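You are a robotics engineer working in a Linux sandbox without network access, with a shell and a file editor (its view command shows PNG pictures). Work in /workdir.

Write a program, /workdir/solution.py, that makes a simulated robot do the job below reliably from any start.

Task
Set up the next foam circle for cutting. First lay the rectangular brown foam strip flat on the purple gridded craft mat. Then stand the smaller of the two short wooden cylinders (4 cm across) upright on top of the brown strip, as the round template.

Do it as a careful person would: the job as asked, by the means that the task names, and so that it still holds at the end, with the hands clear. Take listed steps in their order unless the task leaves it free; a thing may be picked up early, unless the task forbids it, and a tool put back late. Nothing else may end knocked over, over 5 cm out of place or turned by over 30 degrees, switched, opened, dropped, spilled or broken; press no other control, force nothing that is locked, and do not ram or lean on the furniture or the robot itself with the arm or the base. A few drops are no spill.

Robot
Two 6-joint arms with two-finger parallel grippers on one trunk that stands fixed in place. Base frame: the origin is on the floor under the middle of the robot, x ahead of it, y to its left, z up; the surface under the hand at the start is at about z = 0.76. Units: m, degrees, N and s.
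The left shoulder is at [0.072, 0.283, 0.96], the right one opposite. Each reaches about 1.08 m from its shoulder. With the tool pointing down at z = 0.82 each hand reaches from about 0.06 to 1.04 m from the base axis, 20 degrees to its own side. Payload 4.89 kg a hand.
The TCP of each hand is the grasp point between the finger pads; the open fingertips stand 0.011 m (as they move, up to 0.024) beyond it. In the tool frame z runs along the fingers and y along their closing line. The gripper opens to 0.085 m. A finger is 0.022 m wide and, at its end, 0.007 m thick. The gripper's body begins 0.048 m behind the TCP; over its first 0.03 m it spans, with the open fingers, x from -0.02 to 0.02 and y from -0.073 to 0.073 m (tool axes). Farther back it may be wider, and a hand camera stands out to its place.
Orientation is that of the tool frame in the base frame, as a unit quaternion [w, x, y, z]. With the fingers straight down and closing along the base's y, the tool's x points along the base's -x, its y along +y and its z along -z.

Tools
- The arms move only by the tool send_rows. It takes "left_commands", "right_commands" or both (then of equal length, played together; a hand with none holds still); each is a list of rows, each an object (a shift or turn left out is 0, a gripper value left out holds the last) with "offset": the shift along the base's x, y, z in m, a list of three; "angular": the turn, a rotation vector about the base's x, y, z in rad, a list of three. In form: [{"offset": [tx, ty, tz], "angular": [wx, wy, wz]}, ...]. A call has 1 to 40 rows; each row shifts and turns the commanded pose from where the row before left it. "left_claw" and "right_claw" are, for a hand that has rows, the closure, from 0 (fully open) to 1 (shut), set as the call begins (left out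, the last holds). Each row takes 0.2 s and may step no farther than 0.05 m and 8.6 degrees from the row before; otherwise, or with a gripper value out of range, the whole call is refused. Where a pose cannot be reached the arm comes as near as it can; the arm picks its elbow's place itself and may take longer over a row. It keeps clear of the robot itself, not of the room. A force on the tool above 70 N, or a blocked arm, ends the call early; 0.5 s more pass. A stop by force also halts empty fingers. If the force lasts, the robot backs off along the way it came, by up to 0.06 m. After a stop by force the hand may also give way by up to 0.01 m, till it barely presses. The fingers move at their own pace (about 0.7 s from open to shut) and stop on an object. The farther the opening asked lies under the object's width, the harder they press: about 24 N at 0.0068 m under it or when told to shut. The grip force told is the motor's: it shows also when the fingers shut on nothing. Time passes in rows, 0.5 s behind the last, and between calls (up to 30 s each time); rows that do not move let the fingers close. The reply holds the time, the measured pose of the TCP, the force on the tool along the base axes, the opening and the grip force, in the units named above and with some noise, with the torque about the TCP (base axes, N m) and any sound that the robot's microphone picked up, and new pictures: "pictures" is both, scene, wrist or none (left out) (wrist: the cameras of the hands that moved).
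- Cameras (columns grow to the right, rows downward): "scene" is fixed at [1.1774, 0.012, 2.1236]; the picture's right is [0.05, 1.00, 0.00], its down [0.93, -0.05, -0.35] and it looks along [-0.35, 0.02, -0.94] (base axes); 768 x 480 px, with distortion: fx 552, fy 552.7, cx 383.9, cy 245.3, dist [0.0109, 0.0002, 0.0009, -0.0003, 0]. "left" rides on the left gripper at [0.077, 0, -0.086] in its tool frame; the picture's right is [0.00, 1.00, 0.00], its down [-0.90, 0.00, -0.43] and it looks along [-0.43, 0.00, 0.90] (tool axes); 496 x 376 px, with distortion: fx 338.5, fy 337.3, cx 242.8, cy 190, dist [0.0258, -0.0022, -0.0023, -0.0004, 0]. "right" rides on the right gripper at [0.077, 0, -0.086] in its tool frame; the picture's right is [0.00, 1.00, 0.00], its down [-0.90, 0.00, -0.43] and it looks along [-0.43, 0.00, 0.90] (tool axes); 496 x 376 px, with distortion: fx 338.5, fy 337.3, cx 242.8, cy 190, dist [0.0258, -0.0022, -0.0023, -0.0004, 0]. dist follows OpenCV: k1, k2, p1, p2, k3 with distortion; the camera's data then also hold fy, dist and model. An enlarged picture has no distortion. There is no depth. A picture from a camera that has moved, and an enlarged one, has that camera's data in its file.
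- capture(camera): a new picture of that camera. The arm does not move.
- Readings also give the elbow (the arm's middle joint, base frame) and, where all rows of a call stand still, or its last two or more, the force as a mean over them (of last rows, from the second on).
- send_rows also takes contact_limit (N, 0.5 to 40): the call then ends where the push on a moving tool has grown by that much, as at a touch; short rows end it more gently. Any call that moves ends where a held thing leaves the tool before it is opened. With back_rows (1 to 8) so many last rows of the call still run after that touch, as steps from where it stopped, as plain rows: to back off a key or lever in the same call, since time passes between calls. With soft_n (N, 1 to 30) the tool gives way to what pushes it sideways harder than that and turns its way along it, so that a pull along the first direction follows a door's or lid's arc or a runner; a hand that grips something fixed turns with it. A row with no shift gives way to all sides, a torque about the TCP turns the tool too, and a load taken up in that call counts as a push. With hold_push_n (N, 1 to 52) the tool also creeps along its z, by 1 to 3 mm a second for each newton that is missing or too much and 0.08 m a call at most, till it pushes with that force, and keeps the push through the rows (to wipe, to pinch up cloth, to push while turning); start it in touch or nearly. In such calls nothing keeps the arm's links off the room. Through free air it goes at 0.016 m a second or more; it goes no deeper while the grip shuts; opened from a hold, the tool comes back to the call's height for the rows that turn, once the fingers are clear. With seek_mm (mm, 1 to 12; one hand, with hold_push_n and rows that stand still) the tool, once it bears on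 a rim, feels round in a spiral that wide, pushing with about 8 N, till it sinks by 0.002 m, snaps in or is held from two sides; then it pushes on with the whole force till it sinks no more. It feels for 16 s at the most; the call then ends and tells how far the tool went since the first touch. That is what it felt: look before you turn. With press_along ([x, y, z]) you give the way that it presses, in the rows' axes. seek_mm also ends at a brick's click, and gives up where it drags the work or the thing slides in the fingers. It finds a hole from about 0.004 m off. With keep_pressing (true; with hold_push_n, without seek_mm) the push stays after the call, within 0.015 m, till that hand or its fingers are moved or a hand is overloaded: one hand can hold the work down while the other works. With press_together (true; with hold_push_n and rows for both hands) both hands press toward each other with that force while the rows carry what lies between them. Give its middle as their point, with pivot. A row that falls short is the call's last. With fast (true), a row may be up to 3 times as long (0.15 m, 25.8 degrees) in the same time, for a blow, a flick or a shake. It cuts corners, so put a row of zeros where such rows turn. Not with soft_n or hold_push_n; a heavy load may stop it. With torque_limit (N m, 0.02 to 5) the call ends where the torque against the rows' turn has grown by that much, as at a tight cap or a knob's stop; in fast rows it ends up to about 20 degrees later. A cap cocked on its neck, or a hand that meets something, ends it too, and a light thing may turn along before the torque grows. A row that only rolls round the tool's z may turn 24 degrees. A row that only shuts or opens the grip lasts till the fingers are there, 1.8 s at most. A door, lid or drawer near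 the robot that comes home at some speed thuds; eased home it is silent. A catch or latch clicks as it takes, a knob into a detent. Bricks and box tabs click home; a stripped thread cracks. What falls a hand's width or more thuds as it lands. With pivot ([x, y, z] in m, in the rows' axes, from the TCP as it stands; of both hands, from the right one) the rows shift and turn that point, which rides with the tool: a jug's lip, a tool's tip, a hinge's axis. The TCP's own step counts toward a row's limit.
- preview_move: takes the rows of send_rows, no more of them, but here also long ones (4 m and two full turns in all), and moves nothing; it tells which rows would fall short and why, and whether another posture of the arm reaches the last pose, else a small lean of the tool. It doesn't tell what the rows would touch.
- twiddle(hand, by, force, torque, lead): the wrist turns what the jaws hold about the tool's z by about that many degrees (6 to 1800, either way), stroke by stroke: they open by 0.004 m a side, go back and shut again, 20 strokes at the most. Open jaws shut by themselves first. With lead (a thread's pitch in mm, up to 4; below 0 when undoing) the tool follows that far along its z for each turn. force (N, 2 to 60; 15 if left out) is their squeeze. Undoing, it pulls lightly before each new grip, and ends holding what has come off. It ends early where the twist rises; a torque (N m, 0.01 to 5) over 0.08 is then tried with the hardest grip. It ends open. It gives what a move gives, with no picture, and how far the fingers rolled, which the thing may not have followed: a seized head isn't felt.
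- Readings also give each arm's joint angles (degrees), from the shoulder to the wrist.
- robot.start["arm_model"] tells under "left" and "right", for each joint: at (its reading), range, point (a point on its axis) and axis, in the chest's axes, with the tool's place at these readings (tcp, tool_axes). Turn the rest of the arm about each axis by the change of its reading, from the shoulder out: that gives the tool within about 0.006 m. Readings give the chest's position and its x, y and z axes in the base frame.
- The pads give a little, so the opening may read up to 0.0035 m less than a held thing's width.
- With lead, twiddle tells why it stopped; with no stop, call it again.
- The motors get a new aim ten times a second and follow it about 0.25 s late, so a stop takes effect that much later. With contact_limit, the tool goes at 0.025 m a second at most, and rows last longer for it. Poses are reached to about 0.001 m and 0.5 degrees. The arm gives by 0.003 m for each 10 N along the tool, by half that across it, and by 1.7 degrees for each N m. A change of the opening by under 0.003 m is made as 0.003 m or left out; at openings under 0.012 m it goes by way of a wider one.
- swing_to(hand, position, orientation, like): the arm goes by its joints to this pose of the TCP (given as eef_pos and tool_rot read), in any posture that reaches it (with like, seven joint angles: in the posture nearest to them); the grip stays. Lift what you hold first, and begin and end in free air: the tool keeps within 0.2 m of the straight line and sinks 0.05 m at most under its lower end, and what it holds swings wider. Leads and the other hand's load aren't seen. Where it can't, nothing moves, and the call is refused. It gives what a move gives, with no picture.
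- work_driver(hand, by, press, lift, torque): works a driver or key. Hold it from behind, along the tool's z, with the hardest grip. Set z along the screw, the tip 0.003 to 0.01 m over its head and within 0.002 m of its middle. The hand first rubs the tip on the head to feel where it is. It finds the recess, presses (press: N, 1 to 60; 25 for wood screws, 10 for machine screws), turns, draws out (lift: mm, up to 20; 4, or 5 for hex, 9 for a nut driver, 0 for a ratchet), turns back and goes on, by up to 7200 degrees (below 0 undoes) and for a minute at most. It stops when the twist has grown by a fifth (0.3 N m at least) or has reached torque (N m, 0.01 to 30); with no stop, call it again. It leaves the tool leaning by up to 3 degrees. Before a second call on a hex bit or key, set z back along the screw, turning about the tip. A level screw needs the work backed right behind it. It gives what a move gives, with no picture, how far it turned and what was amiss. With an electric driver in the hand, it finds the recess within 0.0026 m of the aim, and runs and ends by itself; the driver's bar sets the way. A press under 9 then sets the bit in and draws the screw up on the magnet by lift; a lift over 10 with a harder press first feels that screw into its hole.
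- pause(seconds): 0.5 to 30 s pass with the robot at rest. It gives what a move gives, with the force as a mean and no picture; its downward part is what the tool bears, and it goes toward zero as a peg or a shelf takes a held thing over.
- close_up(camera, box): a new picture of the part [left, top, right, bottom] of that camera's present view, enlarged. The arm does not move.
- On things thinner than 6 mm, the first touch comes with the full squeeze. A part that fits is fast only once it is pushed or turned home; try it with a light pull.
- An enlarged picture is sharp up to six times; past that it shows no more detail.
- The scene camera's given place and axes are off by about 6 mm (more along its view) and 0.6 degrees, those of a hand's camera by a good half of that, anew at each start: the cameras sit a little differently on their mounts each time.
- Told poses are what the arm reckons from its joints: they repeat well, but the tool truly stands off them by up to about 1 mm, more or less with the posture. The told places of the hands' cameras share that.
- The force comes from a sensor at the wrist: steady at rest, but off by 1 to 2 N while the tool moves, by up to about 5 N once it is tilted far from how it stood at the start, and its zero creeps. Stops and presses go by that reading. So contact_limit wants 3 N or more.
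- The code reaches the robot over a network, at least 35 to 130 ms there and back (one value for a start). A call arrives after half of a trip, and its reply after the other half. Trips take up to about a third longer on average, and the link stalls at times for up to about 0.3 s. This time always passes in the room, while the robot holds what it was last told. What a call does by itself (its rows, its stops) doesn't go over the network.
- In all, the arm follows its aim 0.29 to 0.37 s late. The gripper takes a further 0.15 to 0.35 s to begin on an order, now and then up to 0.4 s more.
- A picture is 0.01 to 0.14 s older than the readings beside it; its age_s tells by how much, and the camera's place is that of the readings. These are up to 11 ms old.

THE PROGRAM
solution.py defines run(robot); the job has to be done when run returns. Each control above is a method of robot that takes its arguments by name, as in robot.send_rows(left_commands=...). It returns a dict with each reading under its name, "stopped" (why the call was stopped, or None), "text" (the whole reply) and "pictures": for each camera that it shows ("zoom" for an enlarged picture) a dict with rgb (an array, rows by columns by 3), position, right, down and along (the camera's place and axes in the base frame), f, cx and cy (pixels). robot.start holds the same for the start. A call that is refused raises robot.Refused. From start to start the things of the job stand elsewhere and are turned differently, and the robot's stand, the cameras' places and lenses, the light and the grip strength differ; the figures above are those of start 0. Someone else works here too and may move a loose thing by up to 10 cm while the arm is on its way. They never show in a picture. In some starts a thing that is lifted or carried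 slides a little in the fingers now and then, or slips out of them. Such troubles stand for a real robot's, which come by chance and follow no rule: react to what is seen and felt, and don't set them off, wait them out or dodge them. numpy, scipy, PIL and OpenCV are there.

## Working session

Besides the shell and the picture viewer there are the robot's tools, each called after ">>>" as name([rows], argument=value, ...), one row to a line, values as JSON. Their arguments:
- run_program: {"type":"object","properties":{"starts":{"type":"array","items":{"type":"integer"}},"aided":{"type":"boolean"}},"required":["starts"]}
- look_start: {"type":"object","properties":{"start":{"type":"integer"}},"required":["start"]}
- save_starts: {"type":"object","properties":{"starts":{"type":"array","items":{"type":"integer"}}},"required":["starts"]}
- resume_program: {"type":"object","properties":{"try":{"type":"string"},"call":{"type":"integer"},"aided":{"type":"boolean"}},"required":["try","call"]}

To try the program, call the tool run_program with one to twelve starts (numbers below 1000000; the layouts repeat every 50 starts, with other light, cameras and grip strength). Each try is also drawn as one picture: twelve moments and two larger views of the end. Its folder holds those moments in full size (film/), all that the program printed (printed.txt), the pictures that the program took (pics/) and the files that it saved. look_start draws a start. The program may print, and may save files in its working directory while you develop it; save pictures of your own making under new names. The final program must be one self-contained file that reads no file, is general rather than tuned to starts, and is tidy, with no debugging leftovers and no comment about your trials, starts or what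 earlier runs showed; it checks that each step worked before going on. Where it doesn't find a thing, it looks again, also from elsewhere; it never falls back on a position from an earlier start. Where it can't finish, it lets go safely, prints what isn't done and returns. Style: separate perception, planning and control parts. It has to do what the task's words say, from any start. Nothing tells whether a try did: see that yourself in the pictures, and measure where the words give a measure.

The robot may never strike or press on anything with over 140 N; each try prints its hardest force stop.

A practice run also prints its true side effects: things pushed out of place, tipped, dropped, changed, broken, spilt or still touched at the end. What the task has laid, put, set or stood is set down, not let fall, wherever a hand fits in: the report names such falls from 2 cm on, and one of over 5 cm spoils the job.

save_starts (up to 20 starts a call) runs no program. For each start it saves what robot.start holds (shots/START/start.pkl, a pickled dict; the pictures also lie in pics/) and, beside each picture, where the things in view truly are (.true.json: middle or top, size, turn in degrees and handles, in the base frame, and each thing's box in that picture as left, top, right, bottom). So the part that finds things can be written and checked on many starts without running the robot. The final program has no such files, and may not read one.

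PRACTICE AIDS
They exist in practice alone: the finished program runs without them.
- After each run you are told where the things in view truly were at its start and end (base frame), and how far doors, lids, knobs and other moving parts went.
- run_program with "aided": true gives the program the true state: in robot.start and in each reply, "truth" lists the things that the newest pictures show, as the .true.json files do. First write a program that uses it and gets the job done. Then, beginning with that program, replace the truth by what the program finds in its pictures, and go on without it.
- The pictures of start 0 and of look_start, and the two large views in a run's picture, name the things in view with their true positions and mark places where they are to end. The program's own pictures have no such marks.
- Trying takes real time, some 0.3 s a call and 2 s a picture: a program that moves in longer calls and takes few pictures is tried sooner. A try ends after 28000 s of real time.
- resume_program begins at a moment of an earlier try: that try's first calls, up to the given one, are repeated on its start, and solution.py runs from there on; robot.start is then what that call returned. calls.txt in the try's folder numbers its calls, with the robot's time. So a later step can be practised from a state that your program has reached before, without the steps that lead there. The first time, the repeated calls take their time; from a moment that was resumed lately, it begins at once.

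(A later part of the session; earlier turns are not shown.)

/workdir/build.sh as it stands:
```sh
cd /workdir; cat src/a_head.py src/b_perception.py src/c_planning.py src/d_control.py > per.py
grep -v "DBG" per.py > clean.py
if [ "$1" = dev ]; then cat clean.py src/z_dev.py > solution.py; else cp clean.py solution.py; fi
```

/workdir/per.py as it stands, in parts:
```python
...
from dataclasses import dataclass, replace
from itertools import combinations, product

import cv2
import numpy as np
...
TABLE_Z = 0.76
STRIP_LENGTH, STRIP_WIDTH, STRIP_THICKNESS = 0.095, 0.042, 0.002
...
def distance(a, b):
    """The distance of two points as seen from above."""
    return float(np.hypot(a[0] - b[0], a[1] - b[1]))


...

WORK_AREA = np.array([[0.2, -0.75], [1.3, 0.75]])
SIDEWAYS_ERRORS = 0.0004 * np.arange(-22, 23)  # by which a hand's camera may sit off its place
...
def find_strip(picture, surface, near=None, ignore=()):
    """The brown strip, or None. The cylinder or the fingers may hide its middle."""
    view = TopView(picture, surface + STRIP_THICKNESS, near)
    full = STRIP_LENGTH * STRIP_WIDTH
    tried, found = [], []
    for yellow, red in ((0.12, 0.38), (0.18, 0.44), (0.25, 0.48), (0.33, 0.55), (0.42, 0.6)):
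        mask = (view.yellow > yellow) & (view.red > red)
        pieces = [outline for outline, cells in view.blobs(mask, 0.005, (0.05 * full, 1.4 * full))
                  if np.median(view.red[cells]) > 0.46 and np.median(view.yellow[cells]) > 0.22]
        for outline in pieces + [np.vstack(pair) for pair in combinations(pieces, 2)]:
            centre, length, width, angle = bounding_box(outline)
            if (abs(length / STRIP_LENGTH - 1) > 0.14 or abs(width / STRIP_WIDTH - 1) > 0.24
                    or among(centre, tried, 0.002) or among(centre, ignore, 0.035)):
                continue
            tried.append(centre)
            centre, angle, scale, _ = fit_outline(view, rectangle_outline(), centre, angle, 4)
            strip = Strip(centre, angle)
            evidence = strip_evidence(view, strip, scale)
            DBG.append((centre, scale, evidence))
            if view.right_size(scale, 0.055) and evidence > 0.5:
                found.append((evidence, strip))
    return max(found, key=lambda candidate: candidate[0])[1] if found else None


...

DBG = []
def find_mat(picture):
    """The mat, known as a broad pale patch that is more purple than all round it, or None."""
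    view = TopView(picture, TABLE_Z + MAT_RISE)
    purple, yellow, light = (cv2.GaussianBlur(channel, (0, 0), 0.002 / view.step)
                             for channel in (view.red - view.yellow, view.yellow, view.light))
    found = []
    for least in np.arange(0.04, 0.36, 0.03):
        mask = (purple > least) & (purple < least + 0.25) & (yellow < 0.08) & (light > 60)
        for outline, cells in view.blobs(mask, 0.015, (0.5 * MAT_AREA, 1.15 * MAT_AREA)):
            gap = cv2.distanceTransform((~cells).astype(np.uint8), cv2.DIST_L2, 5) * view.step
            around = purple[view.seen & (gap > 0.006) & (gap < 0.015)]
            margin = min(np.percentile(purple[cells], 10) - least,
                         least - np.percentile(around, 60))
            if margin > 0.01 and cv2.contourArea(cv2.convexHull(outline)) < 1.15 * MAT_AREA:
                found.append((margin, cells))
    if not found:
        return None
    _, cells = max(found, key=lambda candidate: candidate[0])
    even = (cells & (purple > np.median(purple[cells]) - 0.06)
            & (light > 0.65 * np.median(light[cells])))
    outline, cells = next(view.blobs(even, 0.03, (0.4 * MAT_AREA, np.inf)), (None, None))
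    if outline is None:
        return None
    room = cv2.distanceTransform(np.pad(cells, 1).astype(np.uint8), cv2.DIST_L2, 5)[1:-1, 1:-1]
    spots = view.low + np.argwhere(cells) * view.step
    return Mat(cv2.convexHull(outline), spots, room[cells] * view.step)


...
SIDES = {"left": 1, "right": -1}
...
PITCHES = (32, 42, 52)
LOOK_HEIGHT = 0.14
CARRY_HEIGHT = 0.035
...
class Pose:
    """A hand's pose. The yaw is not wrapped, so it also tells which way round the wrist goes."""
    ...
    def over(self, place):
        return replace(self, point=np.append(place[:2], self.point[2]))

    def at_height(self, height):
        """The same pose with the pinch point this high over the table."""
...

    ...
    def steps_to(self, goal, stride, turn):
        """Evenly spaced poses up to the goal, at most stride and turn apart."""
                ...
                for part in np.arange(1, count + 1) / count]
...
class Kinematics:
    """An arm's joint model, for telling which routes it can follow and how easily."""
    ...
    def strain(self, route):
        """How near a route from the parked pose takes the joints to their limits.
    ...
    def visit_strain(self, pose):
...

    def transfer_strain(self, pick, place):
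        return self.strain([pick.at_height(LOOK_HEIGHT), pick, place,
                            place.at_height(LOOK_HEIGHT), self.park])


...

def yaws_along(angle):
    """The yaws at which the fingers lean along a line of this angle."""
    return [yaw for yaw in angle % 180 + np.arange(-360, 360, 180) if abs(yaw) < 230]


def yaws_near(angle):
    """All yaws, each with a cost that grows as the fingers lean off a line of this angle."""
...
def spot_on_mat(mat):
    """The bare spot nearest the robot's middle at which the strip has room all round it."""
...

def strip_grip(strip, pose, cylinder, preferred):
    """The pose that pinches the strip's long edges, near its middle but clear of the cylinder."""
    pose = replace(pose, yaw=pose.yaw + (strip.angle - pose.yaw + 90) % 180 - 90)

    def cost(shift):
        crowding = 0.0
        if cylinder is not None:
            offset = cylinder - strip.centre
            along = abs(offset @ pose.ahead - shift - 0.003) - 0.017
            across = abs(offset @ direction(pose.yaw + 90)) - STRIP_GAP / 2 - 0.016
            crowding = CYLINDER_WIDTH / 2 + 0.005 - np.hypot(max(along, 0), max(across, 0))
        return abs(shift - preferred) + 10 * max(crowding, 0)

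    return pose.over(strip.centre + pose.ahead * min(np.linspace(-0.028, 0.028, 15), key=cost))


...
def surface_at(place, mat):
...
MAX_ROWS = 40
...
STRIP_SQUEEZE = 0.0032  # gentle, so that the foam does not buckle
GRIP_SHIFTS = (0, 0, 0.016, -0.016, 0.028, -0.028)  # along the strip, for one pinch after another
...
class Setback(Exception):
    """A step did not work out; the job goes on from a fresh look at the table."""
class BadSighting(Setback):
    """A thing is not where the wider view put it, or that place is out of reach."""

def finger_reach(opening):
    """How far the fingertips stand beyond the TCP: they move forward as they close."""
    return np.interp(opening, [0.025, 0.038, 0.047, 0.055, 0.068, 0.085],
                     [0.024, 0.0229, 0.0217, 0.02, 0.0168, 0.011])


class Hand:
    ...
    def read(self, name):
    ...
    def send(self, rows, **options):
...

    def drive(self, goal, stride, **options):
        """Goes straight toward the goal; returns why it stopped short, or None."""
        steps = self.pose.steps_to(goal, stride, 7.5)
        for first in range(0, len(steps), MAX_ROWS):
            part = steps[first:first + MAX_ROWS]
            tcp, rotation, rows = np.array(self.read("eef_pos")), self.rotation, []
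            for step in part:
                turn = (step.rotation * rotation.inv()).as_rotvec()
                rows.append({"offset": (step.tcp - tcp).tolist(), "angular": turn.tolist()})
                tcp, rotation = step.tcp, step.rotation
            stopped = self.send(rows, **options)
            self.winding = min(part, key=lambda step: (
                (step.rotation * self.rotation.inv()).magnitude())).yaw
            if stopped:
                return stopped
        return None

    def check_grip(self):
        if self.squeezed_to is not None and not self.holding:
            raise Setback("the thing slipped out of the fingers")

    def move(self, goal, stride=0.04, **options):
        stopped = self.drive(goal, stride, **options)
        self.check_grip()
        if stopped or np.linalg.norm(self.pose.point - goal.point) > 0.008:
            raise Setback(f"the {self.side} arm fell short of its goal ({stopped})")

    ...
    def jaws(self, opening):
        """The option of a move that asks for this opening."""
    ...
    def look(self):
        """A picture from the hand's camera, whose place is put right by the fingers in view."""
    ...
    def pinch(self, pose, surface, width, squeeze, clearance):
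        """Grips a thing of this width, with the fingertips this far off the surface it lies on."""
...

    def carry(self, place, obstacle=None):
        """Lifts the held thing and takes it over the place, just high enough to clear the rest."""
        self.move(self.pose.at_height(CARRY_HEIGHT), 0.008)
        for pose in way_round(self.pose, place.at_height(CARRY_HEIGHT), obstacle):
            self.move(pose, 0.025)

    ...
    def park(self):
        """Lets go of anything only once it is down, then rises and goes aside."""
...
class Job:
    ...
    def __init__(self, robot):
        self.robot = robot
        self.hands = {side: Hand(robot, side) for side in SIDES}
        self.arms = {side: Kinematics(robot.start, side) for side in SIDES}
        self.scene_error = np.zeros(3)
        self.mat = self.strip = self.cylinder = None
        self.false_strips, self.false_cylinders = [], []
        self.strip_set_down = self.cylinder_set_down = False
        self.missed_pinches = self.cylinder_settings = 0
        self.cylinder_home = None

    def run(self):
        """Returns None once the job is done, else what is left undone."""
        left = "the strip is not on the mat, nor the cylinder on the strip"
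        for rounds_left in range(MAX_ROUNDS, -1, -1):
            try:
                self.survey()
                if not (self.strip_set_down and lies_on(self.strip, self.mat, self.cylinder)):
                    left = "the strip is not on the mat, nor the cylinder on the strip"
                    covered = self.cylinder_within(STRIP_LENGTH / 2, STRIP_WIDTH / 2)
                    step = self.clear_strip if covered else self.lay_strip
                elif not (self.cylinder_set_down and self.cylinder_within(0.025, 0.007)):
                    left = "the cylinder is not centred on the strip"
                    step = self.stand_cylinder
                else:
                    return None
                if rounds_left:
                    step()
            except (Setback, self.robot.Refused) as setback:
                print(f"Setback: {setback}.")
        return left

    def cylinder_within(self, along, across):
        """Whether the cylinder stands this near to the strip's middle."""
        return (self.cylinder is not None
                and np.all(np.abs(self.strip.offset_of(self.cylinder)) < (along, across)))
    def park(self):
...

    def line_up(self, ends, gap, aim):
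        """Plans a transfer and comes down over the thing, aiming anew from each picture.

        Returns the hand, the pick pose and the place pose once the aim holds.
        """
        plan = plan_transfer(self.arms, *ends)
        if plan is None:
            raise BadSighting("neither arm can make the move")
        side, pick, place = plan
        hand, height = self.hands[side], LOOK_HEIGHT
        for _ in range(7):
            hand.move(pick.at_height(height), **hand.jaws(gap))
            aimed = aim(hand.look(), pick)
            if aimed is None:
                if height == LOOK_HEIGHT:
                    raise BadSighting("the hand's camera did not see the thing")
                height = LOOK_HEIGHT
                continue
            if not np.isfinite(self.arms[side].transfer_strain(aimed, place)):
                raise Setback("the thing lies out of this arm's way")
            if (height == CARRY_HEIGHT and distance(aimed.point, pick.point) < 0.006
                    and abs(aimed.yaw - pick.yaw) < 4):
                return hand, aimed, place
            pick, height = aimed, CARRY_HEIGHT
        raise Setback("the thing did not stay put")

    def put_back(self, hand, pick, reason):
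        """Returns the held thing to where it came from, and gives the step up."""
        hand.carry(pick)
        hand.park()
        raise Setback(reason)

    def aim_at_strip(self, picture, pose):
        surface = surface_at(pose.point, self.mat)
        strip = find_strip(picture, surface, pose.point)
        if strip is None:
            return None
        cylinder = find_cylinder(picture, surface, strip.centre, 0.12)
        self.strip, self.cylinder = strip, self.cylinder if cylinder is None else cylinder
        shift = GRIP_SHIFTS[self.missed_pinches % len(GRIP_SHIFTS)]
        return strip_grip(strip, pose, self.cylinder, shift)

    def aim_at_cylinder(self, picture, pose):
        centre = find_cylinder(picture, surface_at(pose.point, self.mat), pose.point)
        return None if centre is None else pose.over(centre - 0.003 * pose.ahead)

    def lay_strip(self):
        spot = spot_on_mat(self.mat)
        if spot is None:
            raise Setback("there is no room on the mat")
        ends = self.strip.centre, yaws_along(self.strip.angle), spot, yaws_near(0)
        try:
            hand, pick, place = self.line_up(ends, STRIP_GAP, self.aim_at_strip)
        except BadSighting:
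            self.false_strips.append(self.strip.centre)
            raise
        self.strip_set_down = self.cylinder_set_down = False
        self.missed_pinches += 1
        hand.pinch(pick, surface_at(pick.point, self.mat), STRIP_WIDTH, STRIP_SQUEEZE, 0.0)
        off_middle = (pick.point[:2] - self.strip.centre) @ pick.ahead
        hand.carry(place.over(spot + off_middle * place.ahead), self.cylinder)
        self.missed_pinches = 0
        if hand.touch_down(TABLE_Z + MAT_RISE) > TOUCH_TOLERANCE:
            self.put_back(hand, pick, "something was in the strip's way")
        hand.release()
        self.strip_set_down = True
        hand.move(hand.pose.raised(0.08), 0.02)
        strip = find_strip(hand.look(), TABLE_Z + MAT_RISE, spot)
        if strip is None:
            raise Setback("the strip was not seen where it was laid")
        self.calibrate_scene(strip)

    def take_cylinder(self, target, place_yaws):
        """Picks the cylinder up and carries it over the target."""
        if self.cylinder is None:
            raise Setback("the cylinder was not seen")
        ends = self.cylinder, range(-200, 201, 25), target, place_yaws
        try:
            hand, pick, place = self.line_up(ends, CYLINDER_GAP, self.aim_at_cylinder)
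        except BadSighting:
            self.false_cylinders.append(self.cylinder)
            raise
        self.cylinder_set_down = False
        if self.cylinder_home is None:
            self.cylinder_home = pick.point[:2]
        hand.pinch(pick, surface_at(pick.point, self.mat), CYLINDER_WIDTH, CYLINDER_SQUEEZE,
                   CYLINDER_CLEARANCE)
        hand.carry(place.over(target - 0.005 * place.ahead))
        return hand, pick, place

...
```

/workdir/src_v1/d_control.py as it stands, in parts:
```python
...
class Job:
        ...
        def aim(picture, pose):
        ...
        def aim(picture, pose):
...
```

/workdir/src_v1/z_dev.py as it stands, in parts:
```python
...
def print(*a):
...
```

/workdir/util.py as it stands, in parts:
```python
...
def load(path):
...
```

```bash
cd /workdir && cp -r src src_v2 && python - <<'E'
import re
p='src/c_planning.py'; s=open(p).read()
old=s[s.index('    def transfer_strain(self, pick, place):'):s.index('def yaws_along')]
new='''    def can_transfer(self, pick, place):
        return np.isfinite(self.strain(transfer_route(pick, place) + [self.park]))


def transfer_route(pick, place):
    return [pick.at_height(LOOK_HEIGHT), pick, place, place.at_height(LOOK_HEIGHT)]


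@dataclass(frozen=True)
class Transfer:
    side: str
    pick: Pose
    place: Pose

    def resembles(self, other):
        """Whether the same arm is held in the same way at either end."""
        turn = min(abs(self.pick.yaw - other.pick.yaw), abs(self.place.yaw - other.place.yaw))
        return self.side == other.side and self.pick.pitch == other.pick.pitch and turn < 8


def plan_transfers(arms, source, pick_yaws, target, place_yaws):
    """Yields transfers with both ends in reach, the easiest first.

    place_yaws maps each yaw that is allowed at the target to its extra cost.
    """
    for pitch in PITCHES:
        options = []
        for side, arm in arms.items():
            ends = []
            for spot, yaws in ((source, dict.fromkeys(pick_yaws, 0)), (target, place_yaws)):
                poses = [Pose(np.append(spot, TABLE_Z), yaw, pitch) for yaw in yaws]
                costs = [arm.visit_strain(pose) + yaws[pose.yaw] for pose in poses]
                ends.append(sorted((end for end in zip(costs, poses) if np.isfinite(end[0])),
                                   key=itemgetter(0)))
            crossing = 4 * max(0.0, -SIDES[side] * source[1])
            for (pick_cost, pick), (place_cost, place) in product(ends[0], ends[1][:4]):
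                cost = pick_cost + place_cost + crossing + abs(pick.yaw - place.yaw) / 300
                options.append((cost, Transfer(side, pick, place)))
        yield from (transfer for _, transfer in sorted(options, key=itemgetter(0)))


'''
s=s.replace(old,new)
old=s[s.index('def strip_grip'):s.index('    def cost(shift):')]
new='''def strip_view(strip, pose):
    """The pose turned along the strip and set where the hand's camera sees both its ends."""
    pose = replace(pose, yaw=pose.yaw + (strip.angle - pose.yaw + 90) % 180 - 90)
    return pose.over(strip.centre - 0.008 * pose.ahead)


def strip_grip(strip, pose, cylinder, preferred):
    """The pose that pinches the strip's long edges, near its middle but clear of the cylinder."""
'''
s=s.replace(old,new)
open(p,'w').write(s)

p='src/a_head.py'; s=open(p).read()
s=s.replace("from itertools import combinations, product\n","from itertools import combinations, product\nfrom operator import itemgetter\n")
open(p,'w').write(s)

p='src/b_perception.py'; s=open(p).read()
s=s.replace("key=lambda candidate: candidate[0]","key=itemgetter(0)")
s=s.replace("DBG = []\ndef find_mat","def find_mat")
s=s.replace("WORK_AREA = ","DBG = []\nWORK_AREA = ",1)
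open(p,'w').write(s)

p='src/d_control.py'; s=open(p).read()
s=s.replace('''def finger_reach(opening):''','''class FellShort(Setback):
    """An arm did not get where it was sent."""


def finger_reach(opening):''')
old=s[s.index('    def drive(self, goal, stride, **options):'):s.index('    def check_grip(self):')]
new='''    def rows_through(self, poses):
        tcp, rotation, rows = np.array(self.read("eef_pos")), self.rotation, []
        for pose in poses:
            turn = (pose.rotation * rotation.inv()).as_rotvec()
            rows.append({"offset": (pose.tcp - tcp).tolist(), "angular": turn.tolist()})
            tcp, rotation = pose.tcp, pose.rotation
        return rows

    def can_follow(self, route):
        """Whether the robot, which also knows its own body, finds a route within reach."""
        steps = [self.pose]
        for goal in route:
            steps += steps[-1].steps_to(goal, 0.2, 45)
        rows = self.rows_through(steps[1:])
        return "fall short" not in self.robot.preview_move(**{f"{self.side}_commands": rows})["text"]

    def drive(self, goal, stride, **options):
        """Goes straight toward the goal; returns why it stopped short, or None."""
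        steps = self.pose.steps_to(goal, stride, 7.5)
        for first in range(0, len(steps), MAX_ROWS):
            part = steps[first:first + MAX_ROWS]
            stopped = self.send(self.rows_through(part), **options)
            self.winding = min(part, key=lambda step: (
                (step.rotation * self.rotation.inv()).magnitude())).yaw
            if stopped:
                return stopped
        return None

'''
s=s.replace(old,new)
s=s.replace('raise Setback(f"the {self.side} arm fell short of its goal ({stopped})")','raise FellShort(f"the {self.side} arm fell short of its goal ({stopped})")')
old=s[s.index('    def carry(self, place, obstacle=None):'):s.index('        for pose in way_round')]
new='''    def lift(self):
        """Lifts the held thing just high enough to clear the rest."""
        self.move(self.pose.at_height(CARRY_HEIGHT), 0.008)

    def carry(self, place, obstacle=None):
'''
s=s.replace(old,new)
s=s.replace('''        self.false_strips, self.false_cylinders = [], []
''','''        self.false_strips, self.false_cylinders = [], []
        self.transfer, self.failed_transfers = None, []
''')
s=s.replace('''                print(f"Setback: {setback}.")
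        return left
''','''                print(f"Setback: {setback}.")
                if isinstance(setback, FellShort) and self.transfer:
                    self.failed_transfers.append(self.transfer)
            self.transfer = None
        return left
''')
old=s[s.index('    def line_up(self, ends, gap, aim):'):s.index('        hand, height = self.hands[side], LOOK_HEIGHT')]
new='''    def feasible(self, transfer):
        side, pick, place = transfer.side, transfer.pick, transfer.place
        return (self.arms[side].can_transfer(pick, place)
                and self.hands[side].can_follow(transfer_route(pick, place)))

    def choose_transfer(self, ends):
        """The easiest transfer that can be made, and that is unlike those that fell short."""
        for transfer in plan_transfers(self.arms, *ends):
            if not any(map(transfer.resembles, self.failed_transfers)) and self.feasible(transfer):
                return transfer
        self.failed_transfers.clear()
        raise BadSighting("neither arm can make the move")

    def line_up(self, ends, gap, aim):
        """Plans a transfer and comes down over the thing, aiming anew from each picture.

        Returns the hand, the pick pose and the place pose once the aim holds.
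        """
        self.transfer = self.choose_transfer(ends)
'''
s=s.replace(old,new)
old=s[s.index('        hand, height = self.hands[side], LOOK_HEIGHT'):s.index('    def put_back')]
new='''        hand, pick, height = self.hands[self.transfer.side], self.transfer.pick, LOOK_HEIGHT
        for _ in range(7):
            hand.move(pick.at_height(height), **hand.jaws(gap))
            aimed = aim(hand.look(), pick)
            if aimed is None:
                if height == LOOK_HEIGHT:
                    raise BadSighting("the hand's camera did not see the thing")
                height = LOOK_HEIGHT
                continue
            if (height == CARRY_HEIGHT and distance(aimed.point, pick.point) < 0.006
                    and abs(aimed.yaw - pick.yaw) < 4):
                return hand, aimed, self.transfer.place
            if not self.feasible(replace(self.transfer, pick=aimed)):
                raise FellShort("the thing lies out of this arm's way")
            pick, height = aimed, CARRY_HEIGHT
        raise Setback("the thing did not stay put")

'''
s=s.replace(old,new)
s=s.replace('''        hand.carry(pick)
        hand.park()''','''        hand.lift()
        hand.carry(pick)
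        hand.park()''')
s=s.replace('''        shift = GRIP_SHIFTS[self.missed_pinches % len(GRIP_SHIFTS)]
        return strip_grip(strip, pose, self.cylinder, shift)
''','''        return strip_view(strip, pose)
''')
s=s.replace('''        self.missed_pinches += 1
        hand.pinch(pick, surface_at(pick.point, self.mat), STRIP_WIDTH, STRIP_SQUEEZE, 0.0)
''','''        shift = GRIP_SHIFTS[self.missed_pinches % len(GRIP_SHIFTS)]
        pick = strip_grip(self.strip, pick, self.cylinder, shift)
        self.missed_pinches += 1
        hand.pinch(pick, surface_at(pick.point, self.mat), STRIP_WIDTH, STRIP_SQUEEZE, 0.0)
        hand.lift()
        self.missed_pinches = 0
''')
s=s.replace('''self.cylinder)
        self.missed_pinches = 0
        if hand.touch''','''self.cylinder)
        if hand.touch''')
s=s.replace('''        hand.carry(place.over(target - 0.005 * place.ahead))''','''        hand.lift()
        hand.carry(place.over(target - 0.005 * place.ahead))''')
s=s.replace('left = "the cylinder is not centred on the strip"','left = "the cylinder does not stand in the middle of the strip"')
open(p,'w').write(s)
E
sh build.sh dev; awk 'length>100{print FILENAME": "FNR": "length}' clean.py
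cat > test_plan.py <<'E'
import json,pickle,numpy as np,time,sys
from per import *
def first(arms,*e):
    n=0
    for t in plan_transfers(arms,*e):
        n+=1
        if arms[t.side].can_transfer(t.pick,t.place): return t,n
    return None,n
for i in range(40):
    s=pickle.load(open(f'shots/{i}/start.pkl','rb')); p=s['pictures']['scene']
    t=json.load(open(f'shots/{i}/pics/000_scene.true.json'))['things']
    t0=time.time(); arms={k:Kinematics(s,k) for k in SIDES}
    spot=spot_on_mat(find_mat(p))
    a,n=first(arms,np.array(t[0]['centre'][:2]),yaws_along(t[0]['yaw']+90),spot,yaws_near(0))
    b,m=first(arms,np.array(t[2]['centre'][:2]),range(-200,201,25),spot,yaws_near(a.place.yaw))
    f=lambda a: a and f"{a.side:5} {a.pick.point[:2].round(2)} {a.pick.yaw:.0f}>{a.place.yaw:.0f} p{a.pick.pitch}"
    print(i,spot.round(3),f(a),n,'|',f(b),m,'%.1f'%(time.time()-t0))
E
python test_plan.py
```

```text
clean.py: 634: 101
0 [0.934 0.045] left  [ 0.5  -0.02] -139>-170 p32 1 | left  [0.6 0.3] -150>-170 p32 1 1.3
1 [0.92  0.001] right [0.6  0.01] 148>170 p32 1 | right [ 0.58 -0.14] 150>170 p32 1 1.3
2 [0.959 0.003] right [ 0.57 -0.3 ] 133>170 p32 1 | right [ 0.64 -0.12] 150>170 p32 1 1.3
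3 [0.919 0.003] right [ 0.53 -0.22] 81>170 p32 1 | right [ 0.65 -0.09] 150>170 p32 1 1.2
4 [0.865 0.048] left  [0.6  0.02] -158>-170 p32 1 | left  [ 0.46 -0.07] -175>-170 p32 1 1.1
5 [0.969 0.   ] right [ 0.6  -0.13] 37>180 p32 1 | left  [0.68 0.32] -150>-180 p32 1 1.2
6 [0.928 0.001] right [ 0.56 -0.  ] 89>170 p32 1 | left  [0.65 0.22] -150>-170 p32 1 1.2
7 [0.96  0.006] right [ 0.67 -0.21] 34>170 p32 1 | right [ 0.47 -0.04] 175>170 p32 1 1.3
8 [0.984 0.054] left  [ 0.66 -0.01] -82>-170 p32 1 | left  [0.54 0.27] -100>-170 p32 1 1.2
9 [0.879 0.001] right [ 0.54 -0.28] 92>170 p32 1 | left  [0.59 0.22] -150>-180 p32 1 1.3
10 [0.867 0.06 ] right [ 0.56 -0.06] 123>170 p32 1 | left  [0.39 0.29] -50>-170 p32 1 1.1
11 [0.976 0.008] right [ 0.55 -0.33] 34>180 p32 1 | left  [ 0.7  -0.07] -175>-180 p32 1 1.3
12 [0.928 0.008] right [ 0.46 -0.22] 32>170 p32 1 | right [0.57 0.02] 175>170 p32 1 1.3
13 [0.93  0.012] right [ 0.58 -0.11] 149>170 p32 1 | right [ 0.42 -0.09] 125>170 p32 1 1.3
14 [0.931 0.006] left  [ 0.43 -0.09] -155>-170 p32 1 | left  [ 0.56 -0.07] -175>-170 p32 1 1.2
15 [ 0.87  -0.014] left  [ 0.59 -0.03] -141>-170 p32 1 | left  [0.57 0.08] -175>-170 p32 1 1.3
16 [0.936 0.002] left  [0.6  0.11] -41>-170 p32 1 | left  [0.49 0.23] -100>-170 p32 1 1.3
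17 [0.92  0.008] right [ 0.58 -0.2 ] 143>170 p32 1 | right [0.63 0.09] 175>170 p32 1 1.4
18 [0.937 0.043] left  [0.42 0.06] -67>-170 p32 1 | left  [0.41 0.3 ] -50>-170 p32 1 1.3
19 [0.92  0.051] right [ 0.44 -0.27] 63>170 p32 1 | right [0.53 0.04] 175>170 p32 1 1.3
20 [0.926 0.055] left  [0.42 0.18] -88>-170 p32 1 | left  [0.48 0.16] -125>-160 p32 1 1.2
21 [0.926 0.02 ] left  [ 0.42 -0.11] -193>-170 p32 1 | left  [ 0.6  -0.14] -175>-170 p32 1 1.3
22 [0.931 0.024] right [ 0.48 -0.17] 139>170 p32 1 | right [0.56 0.03] 175>170 p32 1 1.3
23 [ 0.869 -0.001] right [ 0.6  -0.17] 10>170 p32 1 | right [ 0.51 -0.09] 150>170 p32 1 1.2
24 [0.914 0.006] right [ 0.64 -0.17] 169>170 p32 1 | right [0.5  0.13] 175>170 p32 1 1.3
25 [ 0.888 -0.002] right [ 0.51 -0.32] 46>170 p32 1 | right [0.49 0.02] 175>170 p32 1 1.3
26 [0.908 0.   ] left  [0.44 0.06] -130>-170 p32 1 | left  [0.63 0.24] -150>-170 p32 1 1.4
27 [ 0.856 -0.032] right [ 0.38 -0.32] 43>170 p32 1 | left  [0.43 0.19] -100>-180 p32 1 1.3
28 [ 0.866 -0.   ] right [ 0.47 -0.07] 135>170 p32 1 | right [0.44 0.07] 175>170 p32 1 1.4
29 [0.921 0.008] right [ 0.59 -0.25] -11>170 p32 1 | left  [0.44 0.25] -75>-170 p32 1 1.2
30 [0.928 0.005] right [ 0.51 -0.3 ] 104>170 p32 1 | right [ 0.62 -0.1 ] 150>170 p32 1 1.4
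31 [0.924 0.012] right [ 0.6  -0.27] 16>170 p32 1 | right [ 0.55 -0.02] 175>170 p32 1 1.3
32 [0.926 0.017] left  [0.54 0.06] -72>-170 p32 1 | left  [0.42 0.14] -125>-170 p32 1 1.3
33 [0.928 0.004] right [ 0.5  -0.32] 82>170 p32 1 | right [0.48 0.08] 175>170 p32 1 1.3
34 [ 0.918 -0.005] right [ 0.42 -0.04] 161>170 p32 1 | right [ 0.56 -0.11] 150>170 p32 1 1.2
35 [ 0.93  -0.014] right [ 0.58 -0.22] 130>170 p32 1 | left  [0.56 0.19] -150>-180 p32 1 1.3
36 [0.915 0.065] right [ 0.44 -0.16] 30>180 p32 1 | left  [0.55 0.02] -175>-170 p32 1 1.3
37 [0.975 0.002] right [ 0.57 -0.23] 165>180 p32 1 | left  [0.47 0.19] -100>-180 p32 1 1.4
38 [0.929 0.016] right [0.48 0.08] 134>170 p32 1 | left  [0.58 0.29] -125>-170 p32 1 1.4
39 [0.977 0.014] right [ 0.54 -0.33] -28>180 p32 1 | left  [0.67 0.02] -175>-180 p32 1 1.6
```

View /workdir/shots/10/pics/000_scene.png

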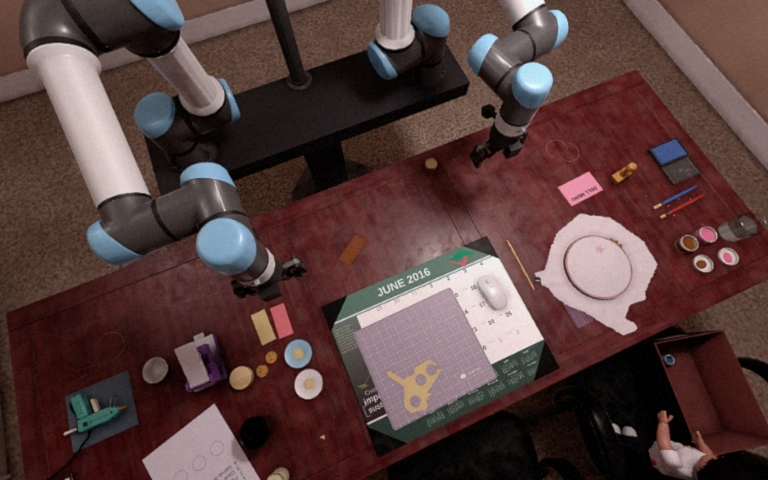

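```bash
cd /workdir && python - <<'E'
p='src/d_control.py'; s=open(p).read()
s=s.replace('''        rows = self.rows_through(steps[1:])
        return "fall short" not in self.robot.preview_move(**{f"{self.side}_commands": rows})["text"]
''','''        reply = self.robot.preview_move(**{f"{self.side}_commands": self.rows_through(steps[1:])})
        return "fall short" not in reply["text"]
''')
open(p,'w').write(s)
E
sh build.sh dev; awk 'length>100{print FILENAME": "FNR": "length}' clean.py
python - <<'E'
import json,numpy as np,pickle
from per import *
t=json.load(open('shots/10/pics/000_scene.true.json'))['things']
for x in t: print({k:v for k,v in x.items() if k in('name','centre','top','size')})
E
```

```text
{'name': 'foam strip', 'centre': [0.561, -0.062, 0.761], 'size': [0.042, 0.095, 0.002]}
{'name': 'gridded craft mat', 'centre': [0.934, 0.008, 0.765], 'size': [0.322, 0.283, 0.002]}
{'name': 'small wooden cake tier', 'centre': [0.391, 0.292, 0.77], 'size': [0.04, 0.04, 0.02]}
{'name': 'green foam scrap', 'centre': [0.71, 0.247, 0.765], 'size': [0.081, 0.031, 0.002]}
{'name': 'foam strip', 'centre': [0.679, -0.335, 0.761], 'size': [0.042, 0.095, 0.002]}
{'name': 'pink foam scrap', 'centre': [0.733, 0.23, 0.765], 'size': [0.058, 0.031, 0.002]}
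{'name': 'foam disc', 'centre': [0.787, -0.32, 0.765], 'size': [0.03, 0.03, 0.002]}
{'name': 'foam strip', 'centre': [0.675, -0.39, 0.761], 'size': [0.042, 0.095, 0.002]}
{'name': 'doll plate', 'centre': [0.787, -0.32, 0.765], 'size': [0.078, 0.076, 0.01]}
{'name': 'foam cookie', 'centre': [0.765, -0.395, 0.761], 'size': [0.032, 0.032, 0.002]}
{'name': 'pencil', 'centre': [0.814, 0.396, 0.763], 'size': [0.177, 0.008, 0.007]}
{'name': 'right mouse button', 'centre': [0.826, 0.282, 0.776]}
{'name': 'scroll wheel', 'centre': [0.823, 0.27, 0.777]}
{'name': 'foam cookie', 'centre': [0.79, -0.43, 0.761], 'size': [0.032, 0.032, 0.002]}
{'name': 'foam disc', 'centre': [0.875, -0.32, 0.765], 'size': [0.03, 0.03, 0.002]}
{'name': 'doll plate', 'centre': [0.875, -0.32, 0.765], 'size': [0.078, 0.076, 0.01]}
```

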